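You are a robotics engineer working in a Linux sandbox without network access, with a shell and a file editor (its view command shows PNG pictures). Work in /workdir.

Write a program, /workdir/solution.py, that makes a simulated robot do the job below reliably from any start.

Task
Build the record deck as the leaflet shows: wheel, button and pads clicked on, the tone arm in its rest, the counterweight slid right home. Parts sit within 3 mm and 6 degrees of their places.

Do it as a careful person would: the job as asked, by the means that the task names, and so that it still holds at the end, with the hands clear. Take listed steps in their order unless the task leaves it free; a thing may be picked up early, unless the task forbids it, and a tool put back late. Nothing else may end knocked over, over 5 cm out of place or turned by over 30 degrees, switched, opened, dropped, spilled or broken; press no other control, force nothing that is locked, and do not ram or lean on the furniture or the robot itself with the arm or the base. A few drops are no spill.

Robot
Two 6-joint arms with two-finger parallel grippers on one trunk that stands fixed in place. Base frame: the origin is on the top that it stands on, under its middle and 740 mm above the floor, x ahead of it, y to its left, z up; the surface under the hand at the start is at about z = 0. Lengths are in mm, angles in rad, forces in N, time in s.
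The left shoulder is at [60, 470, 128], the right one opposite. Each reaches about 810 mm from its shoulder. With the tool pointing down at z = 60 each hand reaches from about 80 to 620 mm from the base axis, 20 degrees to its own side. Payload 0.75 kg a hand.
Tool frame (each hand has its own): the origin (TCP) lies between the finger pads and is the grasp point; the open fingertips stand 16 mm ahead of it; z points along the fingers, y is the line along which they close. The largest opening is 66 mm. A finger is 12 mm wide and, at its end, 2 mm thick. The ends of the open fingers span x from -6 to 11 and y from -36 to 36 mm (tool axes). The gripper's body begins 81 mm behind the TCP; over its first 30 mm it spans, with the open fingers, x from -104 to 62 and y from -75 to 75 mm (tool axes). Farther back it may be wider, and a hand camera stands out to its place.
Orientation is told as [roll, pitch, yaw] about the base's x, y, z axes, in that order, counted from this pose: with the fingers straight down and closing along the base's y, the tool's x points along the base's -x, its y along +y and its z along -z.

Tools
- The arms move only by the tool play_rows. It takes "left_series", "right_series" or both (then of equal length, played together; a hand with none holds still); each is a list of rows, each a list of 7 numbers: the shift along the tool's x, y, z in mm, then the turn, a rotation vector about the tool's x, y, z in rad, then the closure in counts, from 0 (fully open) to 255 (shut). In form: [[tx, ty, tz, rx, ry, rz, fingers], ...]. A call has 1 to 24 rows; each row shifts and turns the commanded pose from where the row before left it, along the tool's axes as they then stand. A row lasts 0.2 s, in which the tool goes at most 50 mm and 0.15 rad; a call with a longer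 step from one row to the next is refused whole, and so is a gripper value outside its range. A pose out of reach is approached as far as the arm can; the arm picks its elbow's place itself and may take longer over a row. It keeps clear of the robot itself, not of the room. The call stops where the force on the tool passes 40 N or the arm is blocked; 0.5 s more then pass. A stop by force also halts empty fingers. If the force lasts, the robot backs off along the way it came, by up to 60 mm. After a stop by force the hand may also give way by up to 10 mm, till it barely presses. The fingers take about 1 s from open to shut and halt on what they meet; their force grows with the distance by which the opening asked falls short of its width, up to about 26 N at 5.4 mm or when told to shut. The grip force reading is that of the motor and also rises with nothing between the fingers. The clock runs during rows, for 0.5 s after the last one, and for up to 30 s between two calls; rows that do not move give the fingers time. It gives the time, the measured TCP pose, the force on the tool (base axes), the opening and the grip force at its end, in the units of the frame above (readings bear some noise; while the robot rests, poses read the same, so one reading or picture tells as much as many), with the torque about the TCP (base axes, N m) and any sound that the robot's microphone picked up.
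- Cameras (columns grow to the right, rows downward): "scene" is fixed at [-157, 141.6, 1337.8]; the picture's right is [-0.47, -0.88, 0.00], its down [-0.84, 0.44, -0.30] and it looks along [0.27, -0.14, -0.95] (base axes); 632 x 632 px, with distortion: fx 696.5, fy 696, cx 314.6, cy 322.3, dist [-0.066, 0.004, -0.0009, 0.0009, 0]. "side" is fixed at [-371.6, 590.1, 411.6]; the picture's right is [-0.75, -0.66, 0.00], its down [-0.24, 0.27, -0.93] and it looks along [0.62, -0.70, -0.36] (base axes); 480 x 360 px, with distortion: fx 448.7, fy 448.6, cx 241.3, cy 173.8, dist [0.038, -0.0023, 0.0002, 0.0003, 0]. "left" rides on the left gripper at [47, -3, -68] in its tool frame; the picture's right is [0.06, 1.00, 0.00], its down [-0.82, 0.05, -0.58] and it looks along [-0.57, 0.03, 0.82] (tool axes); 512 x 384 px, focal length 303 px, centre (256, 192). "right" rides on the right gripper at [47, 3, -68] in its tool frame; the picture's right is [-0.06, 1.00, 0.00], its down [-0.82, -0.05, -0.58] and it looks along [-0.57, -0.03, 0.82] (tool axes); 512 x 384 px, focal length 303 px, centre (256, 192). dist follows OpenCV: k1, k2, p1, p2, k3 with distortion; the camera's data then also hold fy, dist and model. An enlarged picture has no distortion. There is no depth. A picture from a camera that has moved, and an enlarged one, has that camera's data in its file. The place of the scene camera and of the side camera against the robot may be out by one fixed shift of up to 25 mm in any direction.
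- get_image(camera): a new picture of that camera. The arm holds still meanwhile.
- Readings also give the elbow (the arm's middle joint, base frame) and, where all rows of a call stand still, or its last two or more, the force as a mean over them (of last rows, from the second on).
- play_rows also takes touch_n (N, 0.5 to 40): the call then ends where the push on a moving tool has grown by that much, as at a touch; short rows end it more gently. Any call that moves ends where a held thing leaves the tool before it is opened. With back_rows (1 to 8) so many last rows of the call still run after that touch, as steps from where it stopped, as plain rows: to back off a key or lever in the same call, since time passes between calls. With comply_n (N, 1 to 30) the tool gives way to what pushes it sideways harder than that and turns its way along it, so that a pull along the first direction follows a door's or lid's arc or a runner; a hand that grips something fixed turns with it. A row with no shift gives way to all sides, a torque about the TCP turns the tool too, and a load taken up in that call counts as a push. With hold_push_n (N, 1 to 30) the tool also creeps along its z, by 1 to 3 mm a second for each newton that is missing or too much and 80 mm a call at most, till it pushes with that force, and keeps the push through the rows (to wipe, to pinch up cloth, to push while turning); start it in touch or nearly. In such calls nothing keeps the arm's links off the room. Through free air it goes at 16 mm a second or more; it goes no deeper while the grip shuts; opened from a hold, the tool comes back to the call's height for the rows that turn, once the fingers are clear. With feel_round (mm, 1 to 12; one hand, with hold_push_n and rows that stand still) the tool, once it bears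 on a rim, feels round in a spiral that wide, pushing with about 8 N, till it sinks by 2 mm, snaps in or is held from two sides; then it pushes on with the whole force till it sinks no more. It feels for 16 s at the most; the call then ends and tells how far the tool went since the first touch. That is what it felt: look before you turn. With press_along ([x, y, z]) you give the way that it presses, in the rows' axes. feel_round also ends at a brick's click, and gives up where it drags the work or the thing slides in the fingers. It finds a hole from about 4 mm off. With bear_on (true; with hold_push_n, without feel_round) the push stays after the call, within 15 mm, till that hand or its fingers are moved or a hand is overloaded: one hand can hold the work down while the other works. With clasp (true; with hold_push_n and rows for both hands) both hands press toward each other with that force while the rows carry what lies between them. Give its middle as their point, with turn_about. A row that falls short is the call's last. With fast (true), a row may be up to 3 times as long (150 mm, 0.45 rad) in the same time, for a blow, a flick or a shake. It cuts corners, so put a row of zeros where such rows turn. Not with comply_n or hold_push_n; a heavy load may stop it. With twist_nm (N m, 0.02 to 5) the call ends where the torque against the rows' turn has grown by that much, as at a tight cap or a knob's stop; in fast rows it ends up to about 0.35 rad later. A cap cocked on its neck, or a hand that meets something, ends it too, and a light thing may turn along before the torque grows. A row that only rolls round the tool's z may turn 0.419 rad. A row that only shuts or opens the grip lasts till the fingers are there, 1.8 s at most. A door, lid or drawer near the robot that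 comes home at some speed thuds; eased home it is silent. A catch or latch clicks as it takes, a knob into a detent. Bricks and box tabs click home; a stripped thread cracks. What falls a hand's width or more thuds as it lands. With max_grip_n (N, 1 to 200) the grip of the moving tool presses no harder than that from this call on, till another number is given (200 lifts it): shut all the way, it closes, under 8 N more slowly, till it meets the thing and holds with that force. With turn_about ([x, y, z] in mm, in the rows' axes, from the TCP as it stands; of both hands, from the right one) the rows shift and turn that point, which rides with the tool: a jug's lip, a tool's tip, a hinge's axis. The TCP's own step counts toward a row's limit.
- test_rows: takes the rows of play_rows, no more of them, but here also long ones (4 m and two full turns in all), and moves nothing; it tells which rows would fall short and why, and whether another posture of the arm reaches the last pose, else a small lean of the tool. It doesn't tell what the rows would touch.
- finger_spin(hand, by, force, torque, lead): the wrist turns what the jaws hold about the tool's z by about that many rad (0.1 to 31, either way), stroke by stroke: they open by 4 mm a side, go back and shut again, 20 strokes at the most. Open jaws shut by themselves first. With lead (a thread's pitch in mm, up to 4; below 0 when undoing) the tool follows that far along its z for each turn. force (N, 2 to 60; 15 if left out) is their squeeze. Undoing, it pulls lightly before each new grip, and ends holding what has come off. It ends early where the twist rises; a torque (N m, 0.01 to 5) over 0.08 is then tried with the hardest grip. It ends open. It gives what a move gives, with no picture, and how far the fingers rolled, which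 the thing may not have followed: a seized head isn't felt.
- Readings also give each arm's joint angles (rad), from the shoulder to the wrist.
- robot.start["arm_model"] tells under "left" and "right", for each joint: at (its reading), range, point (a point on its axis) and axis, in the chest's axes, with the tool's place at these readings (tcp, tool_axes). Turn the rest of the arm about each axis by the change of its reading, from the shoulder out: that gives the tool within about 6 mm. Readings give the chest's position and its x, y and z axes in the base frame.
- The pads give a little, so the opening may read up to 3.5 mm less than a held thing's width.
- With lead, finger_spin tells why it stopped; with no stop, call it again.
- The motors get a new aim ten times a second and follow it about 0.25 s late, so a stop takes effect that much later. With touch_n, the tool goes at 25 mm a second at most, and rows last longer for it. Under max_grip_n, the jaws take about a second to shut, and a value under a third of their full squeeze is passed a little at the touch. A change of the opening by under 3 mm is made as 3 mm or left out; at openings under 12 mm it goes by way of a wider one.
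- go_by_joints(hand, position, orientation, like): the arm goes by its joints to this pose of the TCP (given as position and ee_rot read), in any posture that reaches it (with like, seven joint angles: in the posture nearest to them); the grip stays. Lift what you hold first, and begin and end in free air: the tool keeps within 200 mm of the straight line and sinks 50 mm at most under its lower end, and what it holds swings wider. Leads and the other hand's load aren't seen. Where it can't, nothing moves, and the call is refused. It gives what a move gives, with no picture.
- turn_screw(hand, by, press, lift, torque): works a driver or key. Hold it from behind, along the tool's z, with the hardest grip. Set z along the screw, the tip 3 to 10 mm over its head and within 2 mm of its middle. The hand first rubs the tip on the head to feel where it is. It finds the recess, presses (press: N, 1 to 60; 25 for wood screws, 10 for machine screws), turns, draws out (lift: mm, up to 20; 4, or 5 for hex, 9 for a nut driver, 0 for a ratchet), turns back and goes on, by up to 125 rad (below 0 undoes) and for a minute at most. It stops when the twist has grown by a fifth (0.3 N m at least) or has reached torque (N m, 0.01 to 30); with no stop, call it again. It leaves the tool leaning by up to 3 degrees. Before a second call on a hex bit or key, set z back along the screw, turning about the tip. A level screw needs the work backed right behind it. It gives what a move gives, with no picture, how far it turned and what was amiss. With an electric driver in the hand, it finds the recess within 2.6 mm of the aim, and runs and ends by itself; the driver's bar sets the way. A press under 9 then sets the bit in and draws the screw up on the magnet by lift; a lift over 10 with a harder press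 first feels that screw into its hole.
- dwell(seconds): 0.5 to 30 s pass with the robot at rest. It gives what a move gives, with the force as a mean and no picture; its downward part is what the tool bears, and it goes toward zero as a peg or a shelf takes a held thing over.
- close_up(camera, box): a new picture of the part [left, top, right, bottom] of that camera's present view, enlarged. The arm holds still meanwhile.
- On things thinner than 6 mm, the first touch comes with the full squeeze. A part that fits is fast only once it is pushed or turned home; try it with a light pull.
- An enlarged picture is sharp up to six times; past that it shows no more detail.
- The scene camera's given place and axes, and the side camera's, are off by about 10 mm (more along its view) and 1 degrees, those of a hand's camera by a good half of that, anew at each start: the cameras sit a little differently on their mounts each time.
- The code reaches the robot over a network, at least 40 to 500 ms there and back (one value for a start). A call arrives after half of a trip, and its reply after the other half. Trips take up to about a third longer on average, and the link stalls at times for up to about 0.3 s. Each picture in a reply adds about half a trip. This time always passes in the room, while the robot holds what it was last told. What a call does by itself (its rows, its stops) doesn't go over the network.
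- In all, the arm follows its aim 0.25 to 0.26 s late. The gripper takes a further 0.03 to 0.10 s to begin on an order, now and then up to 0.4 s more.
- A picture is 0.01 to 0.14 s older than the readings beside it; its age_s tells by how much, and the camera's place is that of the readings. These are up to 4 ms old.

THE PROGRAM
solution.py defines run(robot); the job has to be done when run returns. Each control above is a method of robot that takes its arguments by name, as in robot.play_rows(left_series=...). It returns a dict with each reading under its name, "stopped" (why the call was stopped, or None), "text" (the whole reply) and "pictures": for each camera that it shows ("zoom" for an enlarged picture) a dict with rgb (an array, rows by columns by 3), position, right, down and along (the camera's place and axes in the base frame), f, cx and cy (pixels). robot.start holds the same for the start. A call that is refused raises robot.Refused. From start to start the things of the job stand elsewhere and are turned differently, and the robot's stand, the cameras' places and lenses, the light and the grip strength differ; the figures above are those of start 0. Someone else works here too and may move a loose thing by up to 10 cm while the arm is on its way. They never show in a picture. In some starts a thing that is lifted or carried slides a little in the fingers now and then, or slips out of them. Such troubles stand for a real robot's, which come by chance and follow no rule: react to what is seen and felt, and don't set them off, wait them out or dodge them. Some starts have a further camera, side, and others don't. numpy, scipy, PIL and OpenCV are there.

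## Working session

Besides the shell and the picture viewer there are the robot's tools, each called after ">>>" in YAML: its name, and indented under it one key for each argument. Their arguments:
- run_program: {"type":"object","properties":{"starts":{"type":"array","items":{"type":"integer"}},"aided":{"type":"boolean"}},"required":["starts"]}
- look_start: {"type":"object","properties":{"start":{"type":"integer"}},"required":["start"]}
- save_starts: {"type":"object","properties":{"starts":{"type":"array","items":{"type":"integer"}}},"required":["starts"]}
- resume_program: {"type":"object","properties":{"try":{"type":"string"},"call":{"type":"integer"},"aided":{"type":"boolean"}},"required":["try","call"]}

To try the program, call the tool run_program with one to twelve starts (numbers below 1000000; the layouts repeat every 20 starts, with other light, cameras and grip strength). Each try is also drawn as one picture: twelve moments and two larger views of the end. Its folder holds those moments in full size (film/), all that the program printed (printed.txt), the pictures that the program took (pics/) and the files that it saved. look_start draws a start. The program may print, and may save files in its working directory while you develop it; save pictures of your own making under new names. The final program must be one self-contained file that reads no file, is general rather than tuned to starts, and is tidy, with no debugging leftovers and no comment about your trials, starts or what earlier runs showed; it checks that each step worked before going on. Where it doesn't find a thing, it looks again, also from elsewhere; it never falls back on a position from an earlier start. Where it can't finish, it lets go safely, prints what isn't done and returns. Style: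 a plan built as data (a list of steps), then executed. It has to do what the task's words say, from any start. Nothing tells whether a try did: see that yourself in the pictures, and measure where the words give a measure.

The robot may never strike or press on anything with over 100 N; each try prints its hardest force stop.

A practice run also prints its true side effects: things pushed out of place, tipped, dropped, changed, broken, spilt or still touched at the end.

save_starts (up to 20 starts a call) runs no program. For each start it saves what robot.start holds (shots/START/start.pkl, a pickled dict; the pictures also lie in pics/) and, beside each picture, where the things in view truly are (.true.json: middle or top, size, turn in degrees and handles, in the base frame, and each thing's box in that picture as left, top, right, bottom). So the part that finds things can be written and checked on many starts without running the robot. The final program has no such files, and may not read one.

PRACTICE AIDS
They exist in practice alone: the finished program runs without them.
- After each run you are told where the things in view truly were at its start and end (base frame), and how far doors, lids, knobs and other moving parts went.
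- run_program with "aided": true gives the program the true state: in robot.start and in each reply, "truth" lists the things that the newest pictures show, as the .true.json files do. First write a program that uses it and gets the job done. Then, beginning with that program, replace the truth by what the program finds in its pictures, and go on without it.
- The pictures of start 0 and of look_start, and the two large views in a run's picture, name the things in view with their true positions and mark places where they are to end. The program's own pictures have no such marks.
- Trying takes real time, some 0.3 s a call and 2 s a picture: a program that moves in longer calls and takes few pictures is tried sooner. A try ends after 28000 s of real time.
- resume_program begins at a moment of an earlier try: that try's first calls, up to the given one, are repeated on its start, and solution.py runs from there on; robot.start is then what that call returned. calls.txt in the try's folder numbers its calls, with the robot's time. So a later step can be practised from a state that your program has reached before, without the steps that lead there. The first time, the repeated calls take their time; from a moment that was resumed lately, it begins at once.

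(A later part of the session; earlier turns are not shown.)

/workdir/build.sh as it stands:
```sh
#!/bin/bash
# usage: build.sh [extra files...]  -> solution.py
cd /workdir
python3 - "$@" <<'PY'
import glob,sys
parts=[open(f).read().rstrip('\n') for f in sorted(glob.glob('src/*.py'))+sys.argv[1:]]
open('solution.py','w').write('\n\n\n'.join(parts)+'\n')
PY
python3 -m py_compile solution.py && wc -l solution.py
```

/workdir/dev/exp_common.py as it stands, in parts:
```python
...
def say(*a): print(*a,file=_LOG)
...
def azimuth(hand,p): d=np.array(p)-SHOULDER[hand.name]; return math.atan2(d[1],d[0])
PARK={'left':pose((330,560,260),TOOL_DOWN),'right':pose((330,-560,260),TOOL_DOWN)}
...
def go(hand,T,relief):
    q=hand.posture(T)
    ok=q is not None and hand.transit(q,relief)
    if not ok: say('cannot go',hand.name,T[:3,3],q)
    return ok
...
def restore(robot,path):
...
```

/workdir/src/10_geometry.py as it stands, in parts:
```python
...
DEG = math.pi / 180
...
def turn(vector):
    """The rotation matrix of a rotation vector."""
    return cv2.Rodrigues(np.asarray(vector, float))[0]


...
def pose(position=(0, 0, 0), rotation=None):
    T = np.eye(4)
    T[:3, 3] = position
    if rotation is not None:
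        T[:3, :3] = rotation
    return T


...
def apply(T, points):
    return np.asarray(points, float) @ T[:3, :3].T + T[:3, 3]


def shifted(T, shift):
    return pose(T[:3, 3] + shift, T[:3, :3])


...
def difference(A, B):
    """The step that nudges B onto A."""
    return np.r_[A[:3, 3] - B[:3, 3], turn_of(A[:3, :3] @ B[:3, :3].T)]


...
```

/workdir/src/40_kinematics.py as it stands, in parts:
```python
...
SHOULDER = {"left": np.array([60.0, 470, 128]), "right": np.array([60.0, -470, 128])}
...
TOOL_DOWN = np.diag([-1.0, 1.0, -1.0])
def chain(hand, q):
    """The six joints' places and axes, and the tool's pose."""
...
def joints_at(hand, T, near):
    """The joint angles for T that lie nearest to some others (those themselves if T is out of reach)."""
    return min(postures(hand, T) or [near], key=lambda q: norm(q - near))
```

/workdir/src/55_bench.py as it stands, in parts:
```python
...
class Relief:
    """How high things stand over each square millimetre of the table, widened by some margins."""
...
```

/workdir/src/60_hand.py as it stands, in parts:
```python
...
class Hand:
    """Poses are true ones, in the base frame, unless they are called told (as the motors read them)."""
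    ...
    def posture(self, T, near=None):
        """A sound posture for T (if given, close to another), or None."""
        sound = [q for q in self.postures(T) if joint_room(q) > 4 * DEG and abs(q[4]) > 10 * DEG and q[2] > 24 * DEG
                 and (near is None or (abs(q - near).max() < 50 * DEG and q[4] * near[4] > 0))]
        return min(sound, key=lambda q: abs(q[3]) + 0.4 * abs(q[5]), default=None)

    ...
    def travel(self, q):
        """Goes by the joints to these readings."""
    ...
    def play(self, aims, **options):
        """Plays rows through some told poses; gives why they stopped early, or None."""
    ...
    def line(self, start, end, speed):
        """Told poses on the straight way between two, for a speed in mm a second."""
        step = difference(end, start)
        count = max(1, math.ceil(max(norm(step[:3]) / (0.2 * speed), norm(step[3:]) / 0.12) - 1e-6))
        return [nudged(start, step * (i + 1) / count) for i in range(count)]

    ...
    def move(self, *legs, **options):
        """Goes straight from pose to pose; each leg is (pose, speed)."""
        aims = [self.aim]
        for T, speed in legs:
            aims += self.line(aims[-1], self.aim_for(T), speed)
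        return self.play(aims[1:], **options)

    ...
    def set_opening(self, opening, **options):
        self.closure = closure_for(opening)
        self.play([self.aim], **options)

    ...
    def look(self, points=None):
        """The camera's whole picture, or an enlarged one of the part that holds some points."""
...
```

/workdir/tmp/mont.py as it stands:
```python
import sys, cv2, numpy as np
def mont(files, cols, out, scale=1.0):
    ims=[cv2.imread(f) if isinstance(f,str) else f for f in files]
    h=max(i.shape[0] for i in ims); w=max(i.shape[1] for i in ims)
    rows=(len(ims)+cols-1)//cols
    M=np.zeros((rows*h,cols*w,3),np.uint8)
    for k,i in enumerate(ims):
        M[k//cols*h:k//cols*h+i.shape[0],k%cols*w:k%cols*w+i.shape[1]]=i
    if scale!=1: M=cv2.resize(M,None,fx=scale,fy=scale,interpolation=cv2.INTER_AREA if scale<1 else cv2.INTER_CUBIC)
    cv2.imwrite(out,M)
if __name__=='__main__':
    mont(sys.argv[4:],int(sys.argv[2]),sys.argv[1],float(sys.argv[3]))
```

```bash
cd /workdir && cut -c1-330 runs/013_start0/log.txt
```

```text
===== bearing
seen bearing 0.67 [-0.96  0.27  0.73 -0.06 -0.14 -0.  ]
   pre err [ 0.36 -0.81  0.84 -0.2   0.23  0.  ] lag [-0.38  0.81 -0.83] F [0.9, -0.1, 2.8] open 44.0 0.0 t 46.4
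   at err [ 0.33 -0.01 -0.19  0.16  0.05  0.  ] lag [-0.77  0.8  -0.62] F [1.8, 1.3, 3.1] open 44.0 0.1 t 47.5
   shut err [ 0.25 -0.52 -1.08 -0.02 -0.19 -0.  ] lag [-0.67  1.3   0.28] F [1.0, -0.3, 5.7] open 22.8 25.8 t 48.7
   lifted err  lag [ 3.05  4.79 12.3 ] F [-0.2, 0.8, -3.3] open 22.8 25.8 t 50.3
in hand 0.65 change(tool) [-0.83 -0.69  0.02  0.16 -1.42  0.  ] pos [ 2.57 -0.12 37.73] axis [ 0.02 -0.   -1.  ]
target plinth 0.58 mouth moved [-0.25  0.04 -0.14] [0.04 0.08 0.17]
in hand 0.56 change(tool) [-0.02 -0.01  0.13  0.07  0.    0.  ] pos [ 2.54 -0.13 37.86] axis [ 0.02  0.   -1.  ]
   hover tip [ 1.05 -3.26 22.16] tilt [0.65 1.65] lag [-1.62  2.26 14.1 ] F [3.1, 6.3, 5.9] open 22.6 t 55.6 
   near tip [ 1.54 -1.74 22.05] tilt [0.05 0.41] lag [-3.32  3.67 17.15] F [4.2, 6.2, 4.6] open 22.4 t 56.4 
   # 15 play_rows {'hold_push_n': 10, 'feel_round': 3} | the right tool went since the first touch: [1.4, 0.6, -8.3] stopped in row 3 (right hand): it sank and bears again, or is held from two sides; the commanded pose is now the measured one
   felt tip [ 3.44  1.26 13.11] tilt [-0.47 -2.11] lag [-4.92  2.37 25.75] F [-1.1, 0.0, -0.7] open 22.0 t 70.8 stopped in row 3 (right hand): it sank and bears again, or is held from two sides; the commanded pose is now the measured one
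in hand 0.13 change(tool) [ 4.65  0.56 -1.3  -0.62  9.78 -0.01] pos [ 7.2   0.43 36.56] axis [-0.15 -0.01 -0.99]
   felt tip [ 1.05 -2.79 14.35] tilt [4.03 6.57] lag [-4.92  2.37 25.75] F [-1.1, 0.0, -0.7] open 22.0 t 70.8 stopped in row 3 (right hand): it sank and bears again, or is held from two sides; the commanded pose is now the measured one
   open tip [ 1.05 -2.79 14.35] tilt [4.03 6.57] lag [-4.92  2.37 25.75] F [-0.2, 0.4, 0.5] open 44.0 t 72.0 
   up err  lag [-3.72  4.47 42.35] F [0.1, 0.5, -2.6] open 44.0 0.1 t 73.6
final 0.08866123790561466 [ 0.31 -0.04 -2.97 -0.    0.38 -0.  ]
===== spindle
cannot go right [ 422.26 -274.17  135.8 ] [ 0.51  0.2   1.62 -0.01  1.3   0.  ]
seen spindle 0.0 [0. 0. 0. 0. 0. 0.]
   pre err [ -4.04   5.65 -12.03  -0.38   1.62   0.53] lag [ 4.02 -5.62 12.21] F [3.4, 7.7, 2.4] open 23.4 0.1 t 82.4
   at err [-2.25  5.46  3.8   0.54 -0.03  0.53] lag [  6.33 -11.1    8.45] F [0.6, 8.6, 5.7] open 22.8 0.1 t 83.4
   shut err [ 2.07 -5.    2.74 -0.3  -0.43 -0.24] lag [ 1.93 -0.6   9.45] F [3.7, 0.9, -0.1] open 0.0 20.5 t 84.4
   lifted err  lag [ 1.98  1.86 19.5 ] F [-0.1, -0.2, -2.9] open 0.0 20.6 t 86.0
in hand 0.06 change(tool) [-0.49  0.18 -0.27  0.45 -0.09 -0.  ] pos [ 2.98  6.16 75.2 ] axis [-0. -0. -1.]
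cannot go right [302.93  -1.5  148.66] [ 1.1   0.64  0.88  0.    1.6  -0.06]
target bearing 0.0 mouth moved [-0.  0.  0.] [0. 0. 0.]
in hand 0.08 change(tool) [-0.47 -0.15 -0.18  0.52  0.73 -0.  ] pos [ 2.52  6.01 75.03] axis [-0.01  0.01 -1.  ]
   hover tip [-0.08 -2.48 40.37] tilt [0.27 0.7 ] lag [-0.64  1.65  4.71] F [1.0, 1.8, 2.6] open 0.0 t 94.1 
   near tip [-0.34 -0.48 30.52] tilt [0.11 0.33] lag [-0.7   1.8   8.24] F [1.6, 3.4, 2.6] open 0.0 t 95.1 
   # 35 play_rows {'hold_push_n': 10, 'feel_round': 3} | the right tool went since the first touch: [-1.0, -3.5, -0.4]
   felt tip [  4.45  -0.77 -33.59] tilt [-0.53 -0.26] lag [-4.5   3.2  72.24] F [0.7, -9.0, 4.2] open 0.0 t 116.7 
in hand 0.07 change(tool) [-2.56  0.96 -0.87  0.52 -1.49 -0.02] pos [-0.05  6.97 74.15] axis [ 0.01  0.02 -1.  ]
   felt tip [  4.65   1.94 -32.66] tilt [-1.62 -1.39] lag [-4.5   3.2  72.24] F [0.7, -9.0, 4.2] open 0.0 t 116.7 
   open tip [ 17.04  -3.66 -32.54] tilt [-2.34 -0.86] lag [-16.     8.2   72.04] F [6.9, -0.7, 3.4] open 22.8 t 118.9 
   up err  lag [ 3.    1.1  93.74] F [-0.6, -2.6, -2.6] open 24.0 0.1 t 120.5
final 0.051480769566264364 [-0.19  0.11 -6.82 -0.45 -0.79  0.  ]
===== button
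seen button 0.02 [ 2.52  0.05  0.22  0.22 -0.08  0.  ]
   pre err [-0.35  0.98  0.41 -0.14  0.17  0.09] lag [ 0.37 -1.   -0.39] F [0.7, 0.3, 1.8] open 44.0 0.0 t 126.4
   at err [0.14 1.   3.58 0.25 0.   0.03] lag [ 0.22 -2.02 -3.93] F [-2.6, 2.1, 10.1] open 43.2 0.1 t 127.6
   shut err [ 0.2  -1.68 -0.92 -0.08 -0.    0.14] lag [0.12 0.68 0.57] F [1.4, 0.3, 1.5] open 0.0 19.6 t 129.0
   lifted err  lag [ 3.87  3.08 12.6 ] F [1.0, -0.4, -3.7] open 0.0 20.4 t 130.6
in hand 0.03 change(tool) [-0.09 -0.45  0.52 -0.97 -1.12 -0.  ] pos [ 2.9   1.12 21.41] axis [ 0.02 -0.02 -1.  ]
target plinth 0.59 mouth moved [-0.02  0.11  0.31] [-0.02 -0.11 -0.05]
in hand 0.04 change(tool) [ 0.17  1.37 -0.8  -2.26  0.28 -0.05] pos [ 3.07  2.49 20.61] axis [ 0.02 -0.06 -1.  ]
   hover tip [ 0.44 -0.33 25.12] tilt [0.41 0.3 ] lag [-0.62  0.25  0.33] F [0.7, 0.6, 1.2] open 0.0 t 135.4 
   near tip [ 0.39 -0.43 12.76] tilt [-0.27  0.1 ] lag [-0.91  0.65  2.  ] F [0.8, 1.1, 1.9] open 0.0 t 136.6 
   # 55 play_rows {'hold_push_n': 10, 'feel_round': 3} | the right tool went since the first touch: [3.6, -6.2, -10.9] stopped in row 3 (right hand): it sank and bears again, or is held from two sides; the commanded pose is now the measured one
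   felt tip [ 4.07 -6.77 -4.04] tilt [-0.59 -0.16] lag [-4.61  7.15 18.7 ] F [-0.3, -0.4, 0.3] open 0.0 t 144.3 stopped in row 3 (right hand): it sank and bears again, or is held from two sides; the commanded pose is now the measured one
in hand 0.04 change(tool) [-0.8  -1.09  0.72  1.47 -0.01  0.03] pos [ 2.27  1.4  21.33] axis [ 0.02 -0.03 -1.  ]
   felt tip [ 5.4  -6.38 -4.7 ] tilt [-1.99  0.3 ] lag [-4.61  7.15 18.7 ] F [-0.3, -0.4, 0.3] open 0.0 t 144.3 stopped in row 3 (right hand): it sank and bears again, or is held from two sides; the commanded pose is now the measured one
   open tip [ 24.31 -12.95  -1.94] tilt [-3.66  0.73] lag [-23.01  13.55  15.8 ] F [11.6, -8.0, 4.3] open 41.8 t 145.9 
   up err  lag [-4.91 10.25 30.5 ] F [0.7, -0.3, -3.1] open 44.4 0.0 t 147.5
final 0.08257286775594044 [ 0.22  0.11  0.3  -0.07 -0.8   0.  ]
===== pillar
cannot go right [ 437.21 -340.8   125.8 ] [ 0.34  0.16  1.7  -0.01  1.25 -0.  ]
seen pillar 0.0 [0. 0. 0. 0. 0. 0.]
   pre err [-4.56 -0.55 -4.4  -0.38  0.77  0.27] lag [4.54 0.57 4.49] F [-4.3, -1.9, 0.1] open 36.4 0.1 t 156.9
   at err [ 3.09 -0.02  3.87  0.13 -0.32 -0.31] lag [1.61 0.58 0.57] F [0.7, 0.3, 1.4] open 36.4 0.0 t 158.1
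   shut err [ 4.09  0.28  3.24  0.22 -0.59 -0.42] lag [0.61 0.28 1.17] F [1.2, 0.3, 1.6] open 0.0 18.1 t 159.3
   lifted err  lag [ 2.78  1.57 18.3 ] F [0.0, -0.3, -2.6] open 0.0 17.6 t 160.9
in hand 0.05 change(tool) [ 0.59 -1.23 -0.68  0.92  1.76 -0.01] pos [ 8.98 -0.25 65.27] axis [-0.04  0.02 -1.  ]
cannot go right [ 343.36 -142.34  143.  ] [ 0.86  0.24  1.54  0.01  1.3  -0.08]
target plinth 0.0 mouth moved [ 0. -0.  0.] [0. 0. 0.]
in hand 0.05 change(tool) [-0.57 -1.07  0.1   0.89  0.14 -0.03] pos [ 8.41 -1.32 65.36] axis [-0.04  0.03 -1.  ]
   hover tip [ 0.79 -1.62 34.19] tilt [0.15 0.53] lag [-1.    1.06  1.89] F [0.7, 0.0, 2.4] open 0.0 t 168.1 
   near tip [ 0.79 -0.21 25.48] tilt [-0.22  0.02] lag [-1.5   1.29  1.39] F [0.5, 0.7, 2.0] open 0.0 t 169.1 
   # 75 play_rows {'hold_push_n': 10, 'feel_round': 3} | the right tool went since the first touch: [-1.3, -2.6, 0.0]
   felt tip [  0.31   2.62 -28.23] tilt [-0.22 -0.98] lag [-1.3  -0.21 54.99] F [-2.6, -1.9, 4.5] open 0.0 t 189.6 
in hand 0.04 change(tool) [ 0.99  1.6  -0.15 -0.41 -0.61 -0.  ] pos [ 9.4   0.28 65.21] axis [-0.03  0.03 -1.  ]
   felt tip [ -1.57   2.72 -28.08] tilt [-0.24 -1.72] lag [-1.3  -0.21 54.99] F [-2.6, -1.9, 4.5] open 0.0 t 189.6 
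   open tip [ -2.56   3.91 -26.79] tilt [-0.31 -1.81] lag [-0.2  -1.31 53.69] F [-0.3, 0.2, -0.3] open 36.0 t 191.5 
   up err  lag [ 0.4   2.59 76.19] F [0.4, -0.2, -3.7] open 36.0 0.0 t 193.1
final 0.043024016680244255 [ 0.18  0.28  0.87 -0.03  0.24 -0.  ]
calls 80 real 171.9130892753601
```

View /workdir/runs/013_start0/film.png

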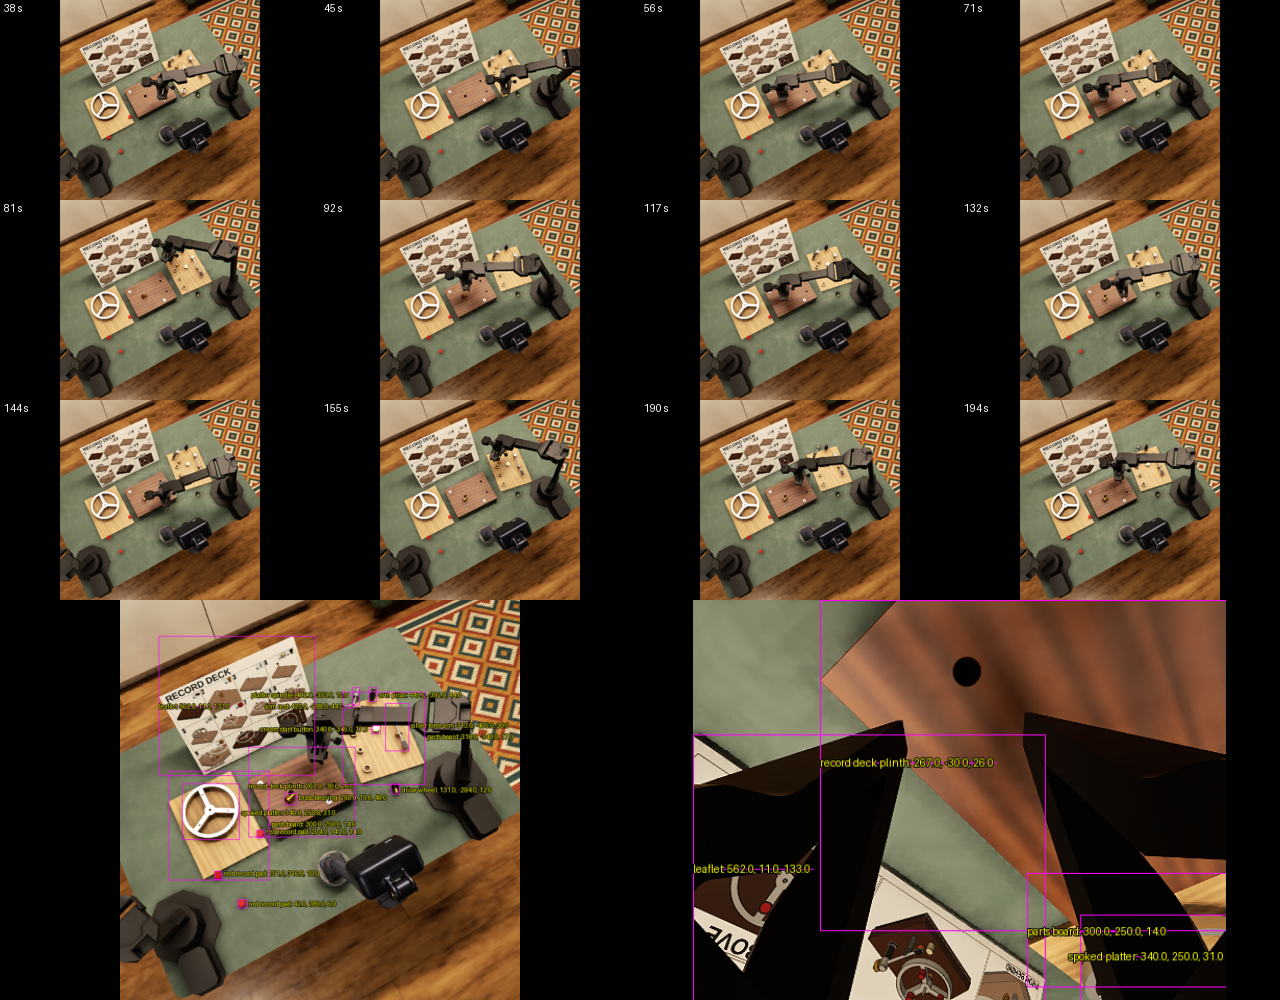

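```bash
cd /workdir && cat > dev/calls.py <<'EOF'
import sys,pickle,numpy as np
np.set_printoptions(precision=1,suppress=True,linewidth=220)
l=pickle.load(open(sys.argv[1]+'/calls.pkl','rb')); a,b=int(sys.argv[2]),int(sys.argv[3])
for i,(n,kw,r) in enumerate(l,1):
    if not a<=i<=b or n in('get_image','close_up'): continue
    h=kw.get('hand') or ('left' if 'left_series' in kw else 'right')
    s=kw.get(h+'_series'); what=np.array(kw['position']) if 'position' in kw else (len(s),np.array(s)[:,:3].sum(0),s[-1][6]) if s else ''
    ex=' '.join(x for x in r['text'].split('\n') if not x.startswith(('left_','right_','chest','clock','left joints','right joints')))
    print(i,n[:4],h[0],what,{k:v for k,v in kw.items() if k not in('hand','position','orientation','like') and 'series' not in k} or '','->',np.array(r[h+'_position']),np.array(r[h+'_ft_force']),r[h+'_gripper_width'],r['clock'],ex[:200])
EOF
python3 dev/calls.py runs/013_start0 1 24; echo; python3 dev/calls.py runs/012_start0 24 43; cat runs/013_start0/printed.txt | head -20
```

```text
1 play r (1, array([0., 0., 0.]), 85)  -> [ 334.2 -560.8  254.8] [ 3.1 -0.4  0.6] 44.0 42.3 
2 go_b r [ 185.7 -213.   101.5]  -> [ 186.9 -214.   102. ] [0.3 1.  2.1] 44.0 44.8 
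4 play r (4, array([ 1.1,  1.2, 38.2]), 85)  -> [ 185.2 -213.7   64.1] [ 0.9 -0.1  2.8] 44.0 46.4 
5 play r (3, array([-0.1,  0.7, 16.8]), 85)  -> [ 185.3 -213.    47.1] [1.8 1.3 3.1] 44.0 47.5 
6 play r (1, array([0., 0., 0.]), 255)  -> [ 185.2 -213.5   46.2] [ 1.  -0.3  5.7] 22.8 48.7 
7 play r (5, array([ -0.7,  -1.4, -59.7]), 255)  -> [ 181.8 -218.    93.9] [-0.2  0.8 -3.3] 22.8 50.3 
9 go_b r [299.6   6.3 142. ]  -> [296.9   5.6 133.5] [-3.6 -9.  -3.4] 22.8 52.9 
13 play r (7, array([ 6.9, 30.5, 53.2]), 255)  -> [270.7   9.6  74.6] [3.1 6.3 5.9] 22.6 55.6 
14 play r (1, array([-1.3,  2.3, -3.2]), 255)  -> [270.8  10.3  74.7] [4.2 6.2 4.6] 22.4 56.4 
15 play r (3, array([0., 0., 0.]), 255) {'hold_push_n': 10, 'feel_round': 3} -> [272.4  11.6  66.1] [-1.1  0.  -0.7] 22.0 70.8 the right tool went since the first touch: [1.4, 0.6, -8.3] stopped in row 3 (right hand): it sank and bears again, or is held from two sides; the commanded pose is now the measured one
17 play r (1, array([0., 0., 0.]), 85)  -> [272.4  11.6  66.1] [-0.2  0.4  0.5] 44.0 72.0 
18 play r (5, array([ -1.4,  -0.1, -50. ]), 85)  -> [271.2   9.5  99.5] [ 0.1  0.5 -2.6] 44.0 73.6 
19 go_b r [269.   12.  107.7]  -> [269.6   9.  101.2] [-1.8 -7.2 -1.9] 44.0 74.4 
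21 play r (1, array([0., 0., 0.]), 162)  -> [269.3   9.1 100.1] [-2.  -6.4 -1. ] 24.0 75.7 
23 play r (24, array([ 106.3, -260.9,    9.5]), 162)  -> [ 402.1 -235.3   85.6] [4.5 7.  1.4] 23.6 81.2 
24 play r (3, array([  2.1, -35.6,   1.2]), 162)  -> [ 418.4 -264.9   85.9] [3.4 7.7 2.4] 23.4 82.4 

24 play r (3, array([ 0.2, -0.4, 17. ]), 85)  -> [ 325.6 -306.3   27.5] [0.5 0.6 1.8] 43.6 67.0 
25 play r (1, array([0., 0., 0.]), 255)  -> [ 324.9 -306.9   25.8] [-0.2 -1.1  2. ] 23.6 68.2 
26 play r (5, array([ -0.5,   0.5, -49.4]), 255)  -> [ 320.5 -309.9   62.8] [ 0.1  0.4 -4.6] 23.8 69.8 
28 go_b r [219.7 -83.8 155.8]  -> [221.  -87.8 150.1] [-1.7 -3.7 -1.4] 23.6 71.5 
32 play r (8, array([ 5.7, 30.6, 73.3]), 255)  -> [190.5 -80.1  81.6] [0.1 0.5 1.5] 23.6 74.4 
33 play r (2, array([-1. ,  1.6,  9.2]), 255)  -> [189.6 -77.7  73. ] [1.5 1.2 2.1] 23.6 75.4 
34 play r (2, array([ 0.2, -0. ,  8. ]), 255)  -> [189.4 -77.9  66.9] [-0.1 -1.2 14.2] 23.6 76.4 
35 play r (2, array([ 0.1, -0. ,  5. ]), 255)  -> [189.5 -77.9  66.9] [-1.  -5.9 22. ] 23.6 77.4 
36 play r (1, array([ 0.1, -0. ,  3. ]), 255)  -> [189.6 -77.6  66.4] [-1.1 -6.1 23. ] 23.6 78.2 
37 play r (1, array([ 0.1, -0. ,  3. ]), 255)  -> [189.8 -76.9  65.4] [-1.8 -7.2 23.1] 23.6 78.9 
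38 play r (1, array([ 0.1, -0. ,  3. ]), 255)  -> [190.2 -76.3  64.1] [-0.6 -7.  21.5] 23.4 79.7 
39 play r (1, array([ 0.1, -0. ,  3. ]), 255)  -> [190.3 -76.3  61.3] [-0.6 -6.4 22.6] 23.6 80.5 
41 play r (1, array([0., 0., 0.]), 100)  -> [190.4 -76.6  61.5] [-0.4 -1.4 -0.5] 40.2 82.7 
42 play r (5, array([ -0.1,  -1.2, -53.2]), 100)  -> [187.4 -82.8  81.9] [ 0.2  0.  -3.6] 40.2 84.3 
```

```bash
cd /workdir && cat > dev/exp4.py <<'EOF'
def experiment(robot):
    hands,th,st=restore(robot,'/workdir/runs/011_start0/state.pkl'); L,h=hands
    robot.loud=True; rel=Relief(th.values())
    def rep(tag):
        qa=joints_at(h.name,h.aim,h.q); r=h.reply
        say('%-14s'%tag,'z %.1f'%h.told[2,3],'lag',difference(h.aim,h.told)[:3],'dq',(qa-h.q)/DEG,'F',r['right_ft_force'],r['right_gripper_width'])
    def dz(d,speed=50,**o): h.play(h.line(h.aim,shifted(h.aim,Z*d),speed),**o); rep('dz %d'%d)
    h.set_opening(0)
    for xy in((0,10),(-50,-40)):
        p=apply(th['plinth'].T,(*xy,0)); R=turn(Z*azimuth(h,p))@TOOL_DOWN
        at=lambda z: pose(p+Z*z,R)
        go(h,at(160),rel); rep('go 160')
        h.travel(h.posture(at(100))); rep('joints down')
        dz(-30); dz(-20)
        h.travel(h.posture(at(100))); rep('joints up')
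        dz(-30); dz(-20); dz(50); dz(-30); dz(-20)
        h.travel(h.posture(at(100))); rep('joints up'); h.look(); h.look(p[None]); dz(0)
        dz(-30); dz(-20); dz(-15)
        say('press'); dz(-15,20); dz(-5,20); dz(-5,20); dz(-5,20); dz(-5,20); dz(0); dz(60); dz(-25)
        say('press, open'); dz(-25,20); dz(-5,20); h.set_opening(20); rep('open'); dz(0); dz(60); dz(-25); h.set_opening(0)
EOF
./build.sh dev/exp_common.py dev/exp4.py
```

```text
999 solution.py
```

>>> resume_program:
  try: "011_start0"
  call: 30

```text
start 0: the program ran to its end; ended at 118 s after 68 calls; force stops 0; side effects: none; picture: runs/014_start0/film.png
truly, at the start (base frame, mm): brass bearing middle [186.0, -220.0, 24.0], turned -107.0 degrees; platter spindle middle [419.0, -274.0, 45.0], turned -104.0 degrees; spoked platter middle [340.0, 250.0, 31.0], turned -90.0 degrees; arm pillar middle [434.0, -340.0, 44.0], turned 39.0 degrees; arm rest middle [395.0, -235.0, 44.0], turned -90.0 degrees; silver tone arm middle [306.0, -375.0, 30.0], turned -90.0 degrees; counterweight middle [357.0, -269.0, 19.0], turned 109.0 degrees; drive wheel middle [131.0, -294.0, 12.0], turned 165.0 degrees; cream start button middle [322.0, -310.0, 17.0], turned -84.0 degrees; red record pad middle [151.0, 316.0, 10.0], turned 73.0 degrees; red record pad middle [42.0, 289.0, 6.0], turned -117.0 degrees; red record pad middle [204.0, 147.0, 14.0], turned -2.0 degrees; record deck plinth middle [270.0, -30.0, 26.0], turned -90.0 degrees; leaflet middle [562.0, 11.0, 133.0], turned -90.0 degrees; parts board middle [300.0, -310.0, 17.0], turned -90.0 degrees; parts board middle [300.0, 250.0, 14.0], turned -90.0 degrees
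truly, at the end (base frame, mm): brass bearing middle [186.0, -220.0, 24.0], turned -107.0 degrees; platter spindle middle [419.0, -274.0, 45.0], turned -104.0 degrees; spoked platter middle [340.0, 250.0, 31.0], turned -90.0 degrees; arm pillar middle [434.0, -340.0, 44.0], turned 39.0 degrees; arm rest middle [395.0, -235.0, 44.0], turned -90.0 degrees; silver tone arm middle [306.0, -375.0, 30.0], turned -90.0 degrees; counterweight middle [357.0, -269.0, 19.0], turned 109.0 degrees; drive wheel middle [131.0, -294.0, 12.0], turned 165.0 degrees; cream start button middle [322.0, -310.0, 17.0], turned -84.0 degrees; red record pad middle [151.0, 316.0, 10.0], turned 73.0 degrees; red record pad middle [42.0, 289.0, 6.0], turned -117.0 degrees; red record pad middle [204.0, 147.0, 14.0], turned -2.0 degrees; record deck plinth middle [270.0, -30.0, 26.0], turned -90.0 degrees; parts board middle [300.0, -310.0, 17.0], turned -90.0 degrees; parts board middle [300.0, 250.0, 14.0], turned -90.0 degrees; leaflet middle [562.0, 11.0, 133.0], turned -90.0 degrees
```

```bash
cd /workdir && cut -c1-230 runs/014_start0/log.txt
```

```text
go 160         z 194.3 lag [-1.13  0.64  2.98] dq [ 0.19 -0.39  0.08 -0.09 -0.23  0.43] F [1.1, 1.4, 3.0] 0.0
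joints down    z 132.2 lag [-0.79  0.45  5.08] dq [ 0.14 -0.74  0.26 -0.09 -0.35  0.35] F [1.1, 1.2, 1.8] 0.0
dz -30         z 105.6 lag [-0.49  0.75  1.68] dq [ 0.12 -0.36  0.29 -0.09 -0.47  0.34] F [0.9, 0.5, 1.7] 0.0
dz -20         z 85.5 lag [-0.29  0.95  1.78] dq [ 0.11 -0.32  0.2  -0.09 -0.42  0.34] F [0.4, 1.0, 2.0] 0.0
joints up      z 115.3 lag [ 0.51  2.65 21.98] dq [ 0.11 -1.97 -0.94 -0.08  0.36  0.31] F [-0.5, -1.8, -2.7] 0.0
dz -30         z 98.0 lag [-0.09  1.25  9.28] dq [ 0.1  -1.14  0.12 -0.09 -0.32  0.32] F [0.7, 3.7, 1.4] 0.0
dz -20         z 85.0 lag [-0.29  1.45  2.28] dq [ 0.09 -0.25 -0.01  0.03 -0.27  0.28] F [0.8, 0.1, 2.3] 0.0
dz 50          z 115.6 lag [ 0.81  2.45 21.68] dq [ 0.06 -1.97 -0.88 -0.08  0.3   0.21] F [-1.0, -2.5, -2.3] 0.0
dz -30         z 97.5 lag [0.01 1.55 9.78] dq [ 0.06 -1.09 -0.06  0.03 -0.19  0.2 ] F [1.8, 3.4, 0.8] 0.0
dz -20         z 84.9 lag [-0.49  0.45  2.38] dq [ 0.06 -0.46  0.32  0.03 -0.4   0.26] F [1.0, 0.8, 2.4] 0.0
joints up      z 114.8 lag [ 0.61  1.95 22.48] dq [ 0.02 -2.11 -0.79  0.03  0.36  0.21] F [-0.1, -1.7, -2.1] 0.0
dz 0           z 116.1 lag [ 0.61  2.05 21.18] dq [ 0.02 -2.14 -0.49  0.03 -0.03  0.22] F [-0.5, -1.4, -2.4] 0.0
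dz -30         z 97.1 lag [ 0.11  1.25 10.18] dq [ 0.04 -1.2   0.05  0.03 -0.25  0.23] F [1.6, 3.9, 0.8] 0.0
dz -20         z 84.5 lag [-0.19  0.75  2.78] dq [ 0.05 -0.4   0.14  0.03 -0.28  0.24] F [0.8, 0.7, 0.7] 0.0
dz -15         z 70.4 lag [0.01 0.45 1.88] dq [ 0.01 -0.4   0.32  0.03 -0.46  0.2 ] F [1.1, 1.2, 2.0] 0.0
press
dz -15         z 55.0 lag [0.31 1.35 2.28] dq [ 0.02 -0.25 -0.02  0.03 -0.27  0.21] F [0.1, 1.2, 2.5] 0.0
dz -5          z 53.4 lag [ 0.31  1.25 -1.12] dq [ 0.02 -0.    0.24  0.03 -0.72  0.21] F [0.3, -0.5, 13.5] 0.0
dz -5          z 53.3 lag [ 0.31  1.25 -6.02] dq [ 0.02  0.52  0.31  0.02 -1.02  0.21] F [-1.9, -3.8, 19.9] 0.0
dz -5          z 53.4 lag [  0.31   1.35 -11.12] dq [ 0.02  1.09  0.34  0.02 -1.34  0.22] F [-2.9, -5.5, 23.1] 0.0
dz -5          z 53.4 lag [  0.31   1.45 -16.12] dq [ 0.03  1.67  0.35  0.02 -1.64  0.23] F [-3.8, -8.8, 29.1] 0.0
dz 0           z 53.4 lag [  0.31   1.45 -16.12] dq [ 0.03  1.67  0.35  0.02 -1.64  0.23] F [-4.2, -9.2, 28.7] 0.0
dz 60          z 73.1 lag [ 2.01  5.05 24.18] dq [ 0.02 -2.21 -1.    0.04  0.26  0.21] F [-0.4, -0.4, -2.4] 0.0
dz -25         z 64.2 lag [0.61 1.95 8.08] dq [ 0.02 -0.92 -0.01  0.03 -0.3   0.21] F [0.7, 3.5, 1.5] 0.0
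press, open
dz -25         z 53.2 lag [ 0.41  1.75 -5.92] dq [ 0.03  0.58  0.2   0.02 -1.02  0.23] F [-1.8, -3.8, 18.0] 0.0
dz -5          z 53.3 lag [  0.41   1.75 -11.02] dq [ 0.03  1.16  0.2   0.02 -1.27  0.23] F [-2.7, -6.3, 24.0] 0.0
open           z 53.7 lag [ -1.29   2.55 -11.42] dq [ 0.16  1.27  0.09  0.26 -1.15  0.27] F [1.2, 1.9, 1.0] 20.0
dz 0           z 53.7 lag [ -1.29   2.55 -11.42] dq [ 0.16  1.27  0.09  0.26 -1.15  0.27] F [0.9, 1.2, 1.0] 19.8
dz 60          z 76.5 lag [ 1.71  5.85 25.78] dq [ 0.09 -2.24 -1.26  0.03  0.38  0.16] F [0.1, -0.4, -2.3] 20.0
dz -25         z 67.2 lag [ 0.71  2.95 10.08] dq [ 0.1  -0.99 -0.28 -0.09 -0.18  0.21] F [2.3, 3.7, 1.1] 20.0
go 160         z 180.4 lag [-3.6  -3.05 16.83] dq [ 0.28 -2.23  0.02  0.03  0.49  0.11] F [2.6, 5.7, 0.8] 0.0
joints down    z 131.9 lag [-1.06  0.56  5.33] dq [ 0.14 -0.8   0.15  0.03 -0.26  0.09] F [1.4, 2.7, 2.1] 0.0
dz -30         z 106.8 lag [-0.56  1.66  0.43] dq [ 0.13  0.04 -0.14  0.04 -0.19  0.07] F [0.4, 0.5, 2.4] 0.0
dz -20         z 86.3 lag [-0.26  1.66  0.93] dq [ 0.15  0.02 -0.21 -0.09 -0.09  0.19] F [0.7, 0.2, 1.8] 0.0
joints up      z 115.7 lag [ 0.44  3.26 21.53] dq [ 0.09 -2.09 -1.13  0.03  0.65  0.03] F [-0.7, 1.1, -3.4] 0.0
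dz -30         z 102.4 lag [-0.46  1.36  4.83] dq [ 0.16 -0.59 -0.07 -0.09 -0.14  0.14] F [0.1, 3.0, 2.2] 0.0
dz -20         z 86.2 lag [-0.36  1.56  1.03] dq [ 0.16 -0.01 -0.19 -0.09 -0.09  0.26] F [0.9, 0.9, 1.9] 0.0
dz 50          z 115.9 lag [ 0.74  3.26 21.33] dq [ 0.1  -2.06 -1.14 -0.08  0.62  0.07] F [0.1, 0.0, -3.3] 0.0
dz -30         z 102.1 lag [-0.26  1.16  5.13] dq [ 0.12 -0.63 -0.08 -0.09 -0.1   0.22] F [1.4, 1.4, 1.5] 0.0
dz -20         z 86.3 lag [-0.66  1.06  0.93] dq [ 0.17 -0.11 -0.02 -0.09 -0.16  0.27] F [0.3, 0.1, 2.4] 0.0
joints up      z 115.9 lag [ 0.24  2.76 21.33] dq [ 0.14 -2.18 -0.96 -0.08  0.56  0.22] F [0.4, 0.3, -2.9] 0.0
dz 0           z 117.2 lag [ 0.54  2.46 20.03] dq [ 0.09 -2.11 -0.81 -0.08  0.4   0.17] F [0.6, 1.6, -2.4] 0.0
dz -30         z 102.4 lag [-0.06  1.06  4.83] dq [ 0.09 -0.61 -0.04 -0.09 -0.15  0.13] F [0.9, 2.3, 1.0] 0.0
dz -20         z 86.3 lag [-0.06  1.36  0.93] dq [ 0.11 -0.02 -0.16 -0.09 -0.11  0.21] F [0.4, 1.3, 2.8] 0.0
dz -15         z 71.4 lag [-0.26  0.76  0.83] dq [ 0.11 -0.09 -0.02 -0.09 -0.11  0.21] F [0.1, 1.6, 2.6] 0.0
press
dz -15         z 56.4 lag [-0.26  1.26  0.83] dq [ 0.13 -0.02 -0.14 -0.09 -0.07  0.24] F [-0.1, 1.1, 2.7] 0.0
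dz -5          z 53.3 lag [-0.26  0.76 -1.07] dq [ 0.11  0.06  0.13 -0.09 -0.43  0.22] F [1.5, 0.2, 14.3] 0.0
dz -5          z 53.3 lag [-0.26  0.86 -6.07] dq [ 0.11  0.71  0.17 -0.1  -0.76  0.23] F [-1.1, -3.5, 20.0] 0.0
dz -5          z 53.3 lag [ -0.26   0.96 -11.07] dq [ 0.12  1.4   0.13 -0.1  -1.01  0.24] F [-3.2, -6.3, 26.3] 0.0
dz -5          z 53.4 lag [ -0.26   0.96 -16.17] dq [ 0.12  1.96  0.32 -0.1  -1.59  0.24] F [-3.9, -10.8, 34.2] 0.0
dz 0           z 53.4 lag [ -0.26   0.96 -16.17] dq [ 0.09  2.02  0.22 -0.03 -1.44  0.18] F [-4.7, -10.7, 35.4] 0.0
dz 60          z 75.2 lag [ 1.34  4.86 22.03] dq [ 0.08 -2.27 -1.01 -0.02  0.59  0.15] F [-0.1, 1.1, -2.3] 0.0
dz -25         z 67.7 lag [0.14 1.86 4.53] dq [ 0.11 -0.45 -0.24 -0.09 -0.    0.21] F [0.6, 2.6, 1.1] 0.0
press, open
dz -25         z 53.4 lag [ 0.14  1.56 -6.17] dq [ 0.09  0.78  0.07 -0.1  -0.85  0.21] F [-1.6, -4.6, 20.4] 0.0
dz -5          z 53.4 lag [  0.14   1.56 -11.17] dq [ 0.09  1.39  0.16 -0.1  -1.27  0.22] F [-3.5, -7.4, 27.7] 0.0
open           z 53.6 lag [ -1.66   2.56 -11.37] dq [ 0.23  1.45  0.1   0.22 -1.27  0.2 ] F [-0.4, -1.9, -0.5] 20.0
dz 0           z 53.7 lag [ -1.66   2.46 -11.47] dq [ 0.23  1.45  0.14  0.22 -1.3   0.2 ] F [-0.2, -1.3, -1.4] 20.0
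dz 60          z 81.4 lag [ 0.44  4.96 20.83] dq [ 0.12 -2.36 -0.63  0.16  0.01  0.01] F [0.5, 0.0, -3.7] 20.0
dz -25         z 72.3 lag [-0.66  2.16  4.93] dq [ 0.12 -0.71  0.1   0.16 -0.47  0.01] F [0.4, 1.7, 1.7] 20.0
calls 68 real 59.66691446304321
```

```bash
cd /workdir && ls runs/013_start0/*.png | head -12 && python3 tmp/mont.py tmp/m.png 3 1 runs/013_start0/v0[1-6]*.png runs/013_start0/v07*.png
```

```text
runs/013_start0/film.png
runs/013_start0/v01_see.png
runs/013_start0/v02_hand.png
runs/013_start0/v03_tgt.png
runs/013_start0/v04_tgt.png
runs/013_start0/v05_hand.png
runs/013_start0/v06_hand.png
runs/013_start0/v07_done.png
runs/013_start0/v08_see.png
runs/013_start0/v09_hand.png
runs/013_start0/v10_tgt.png
runs/013_start0/v11_tgt.png
```

View /workdir/tmp/m.png

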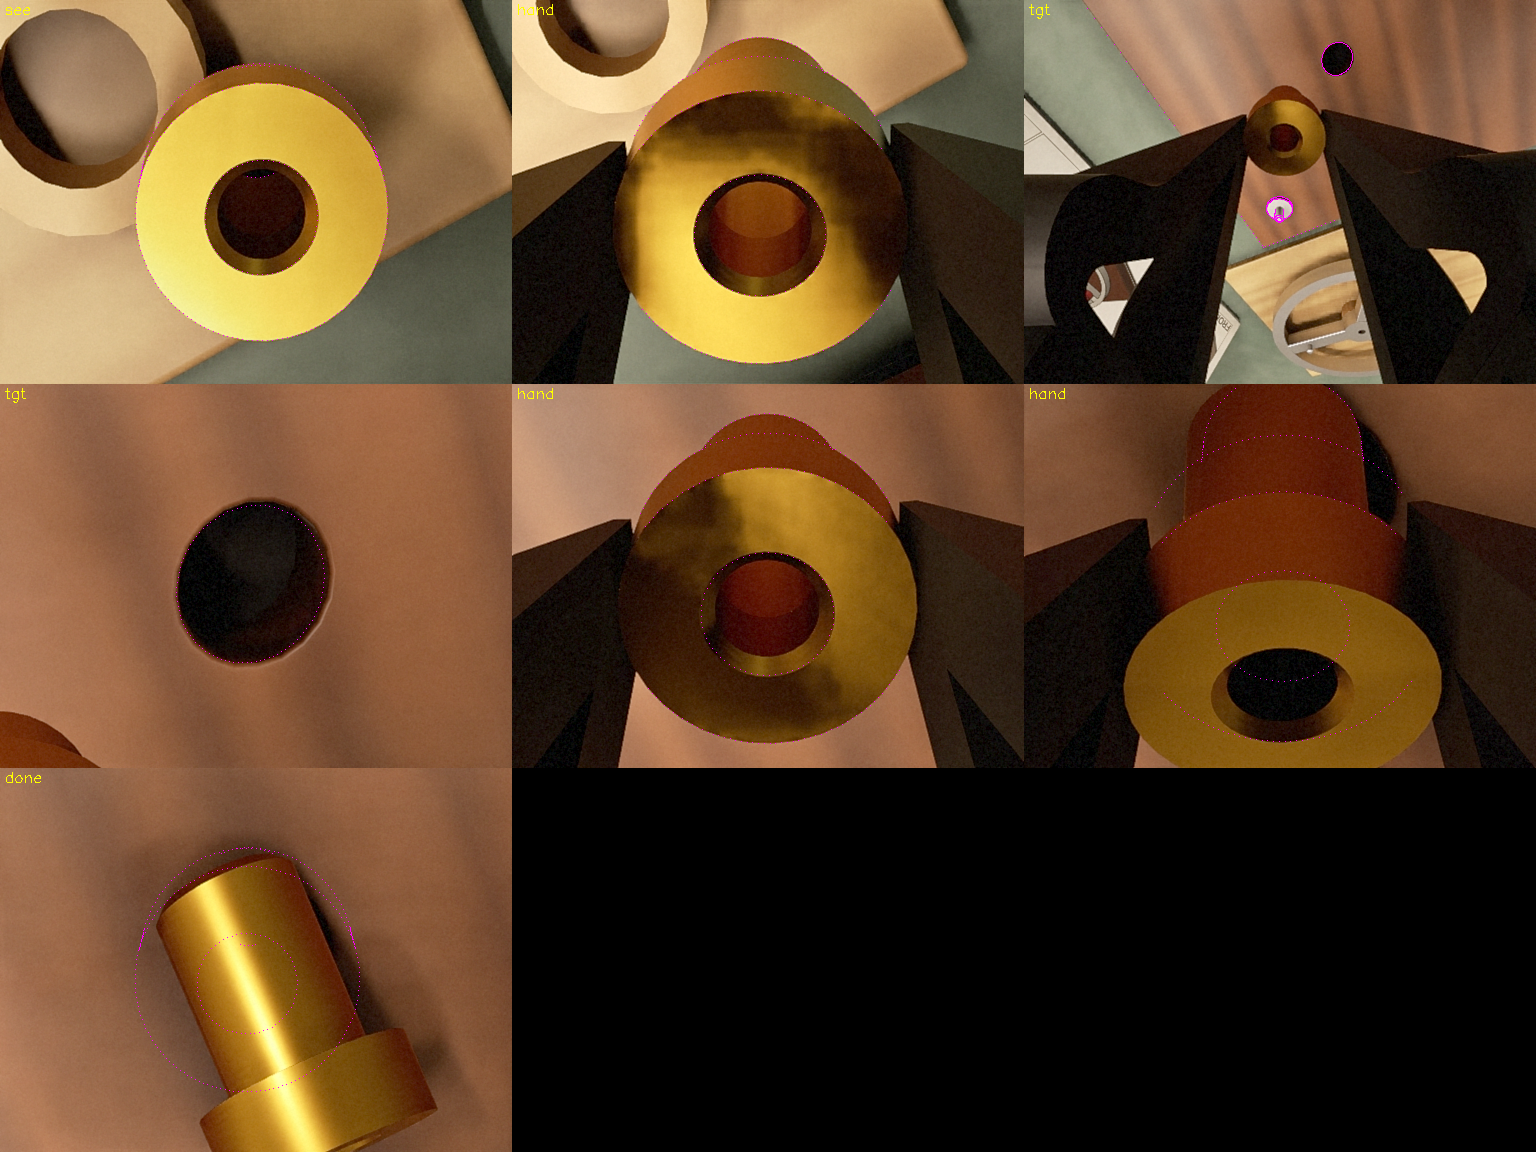

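```bash
cd /workdir
cat > dev/exp5.py <<'EOF'
def experiment(robot):
    hands=[Hand(robot,n) for n in('left','right')]; rec=[]; rng=np.random.default_rng(1)
    for h in hands: h.move((shifted(h.tool,Z*60),100)); h.travel(h.posture(PARK[h.name]))
    for h,sg in zip(hands,(1,-1)):
        for r,lean,side,z in((200,0,0,200),(300,0,30,190),(400,-30,0,180),(480,0,0,180),(520,20,0,180),(560,45,0,180),(420,45,30,180),(300,-45,-20,180),(350,0,-45,180)):
            az=sg*10*DEG; p=SHOULDER[h.name]*(1,1,0)+turn(Z*az)@(r,0,z)
            q=h.posture(pose(p,turn(Z*az)@turn(-Y*lean*DEG)@turn(X*side*DEG)@TOOL_DOWN))
            if q is None: say('none',r,lean); continue
            h.travel(q); cur=q
            for k in range(2):
                s=rng.choice([-1,1],6)
                for d in(s,-s):
                    goal=cur+d*np.array([2,4,3,3,3,3])*DEG
                    h.play([chain(h.name,x)[2] for x in np.linspace(cur,goal,7)[1:]]); cur=goal
                    rec.append((h.name,h.q,goal-h.q,d))
        h.travel(h.posture(PARK[h.name]))
    pickle.dump(rec,open('fric.pkl','wb'))
EOF
./build.sh dev/exp_common.py dev/exp5.py
```

```text
996 solution.py
```

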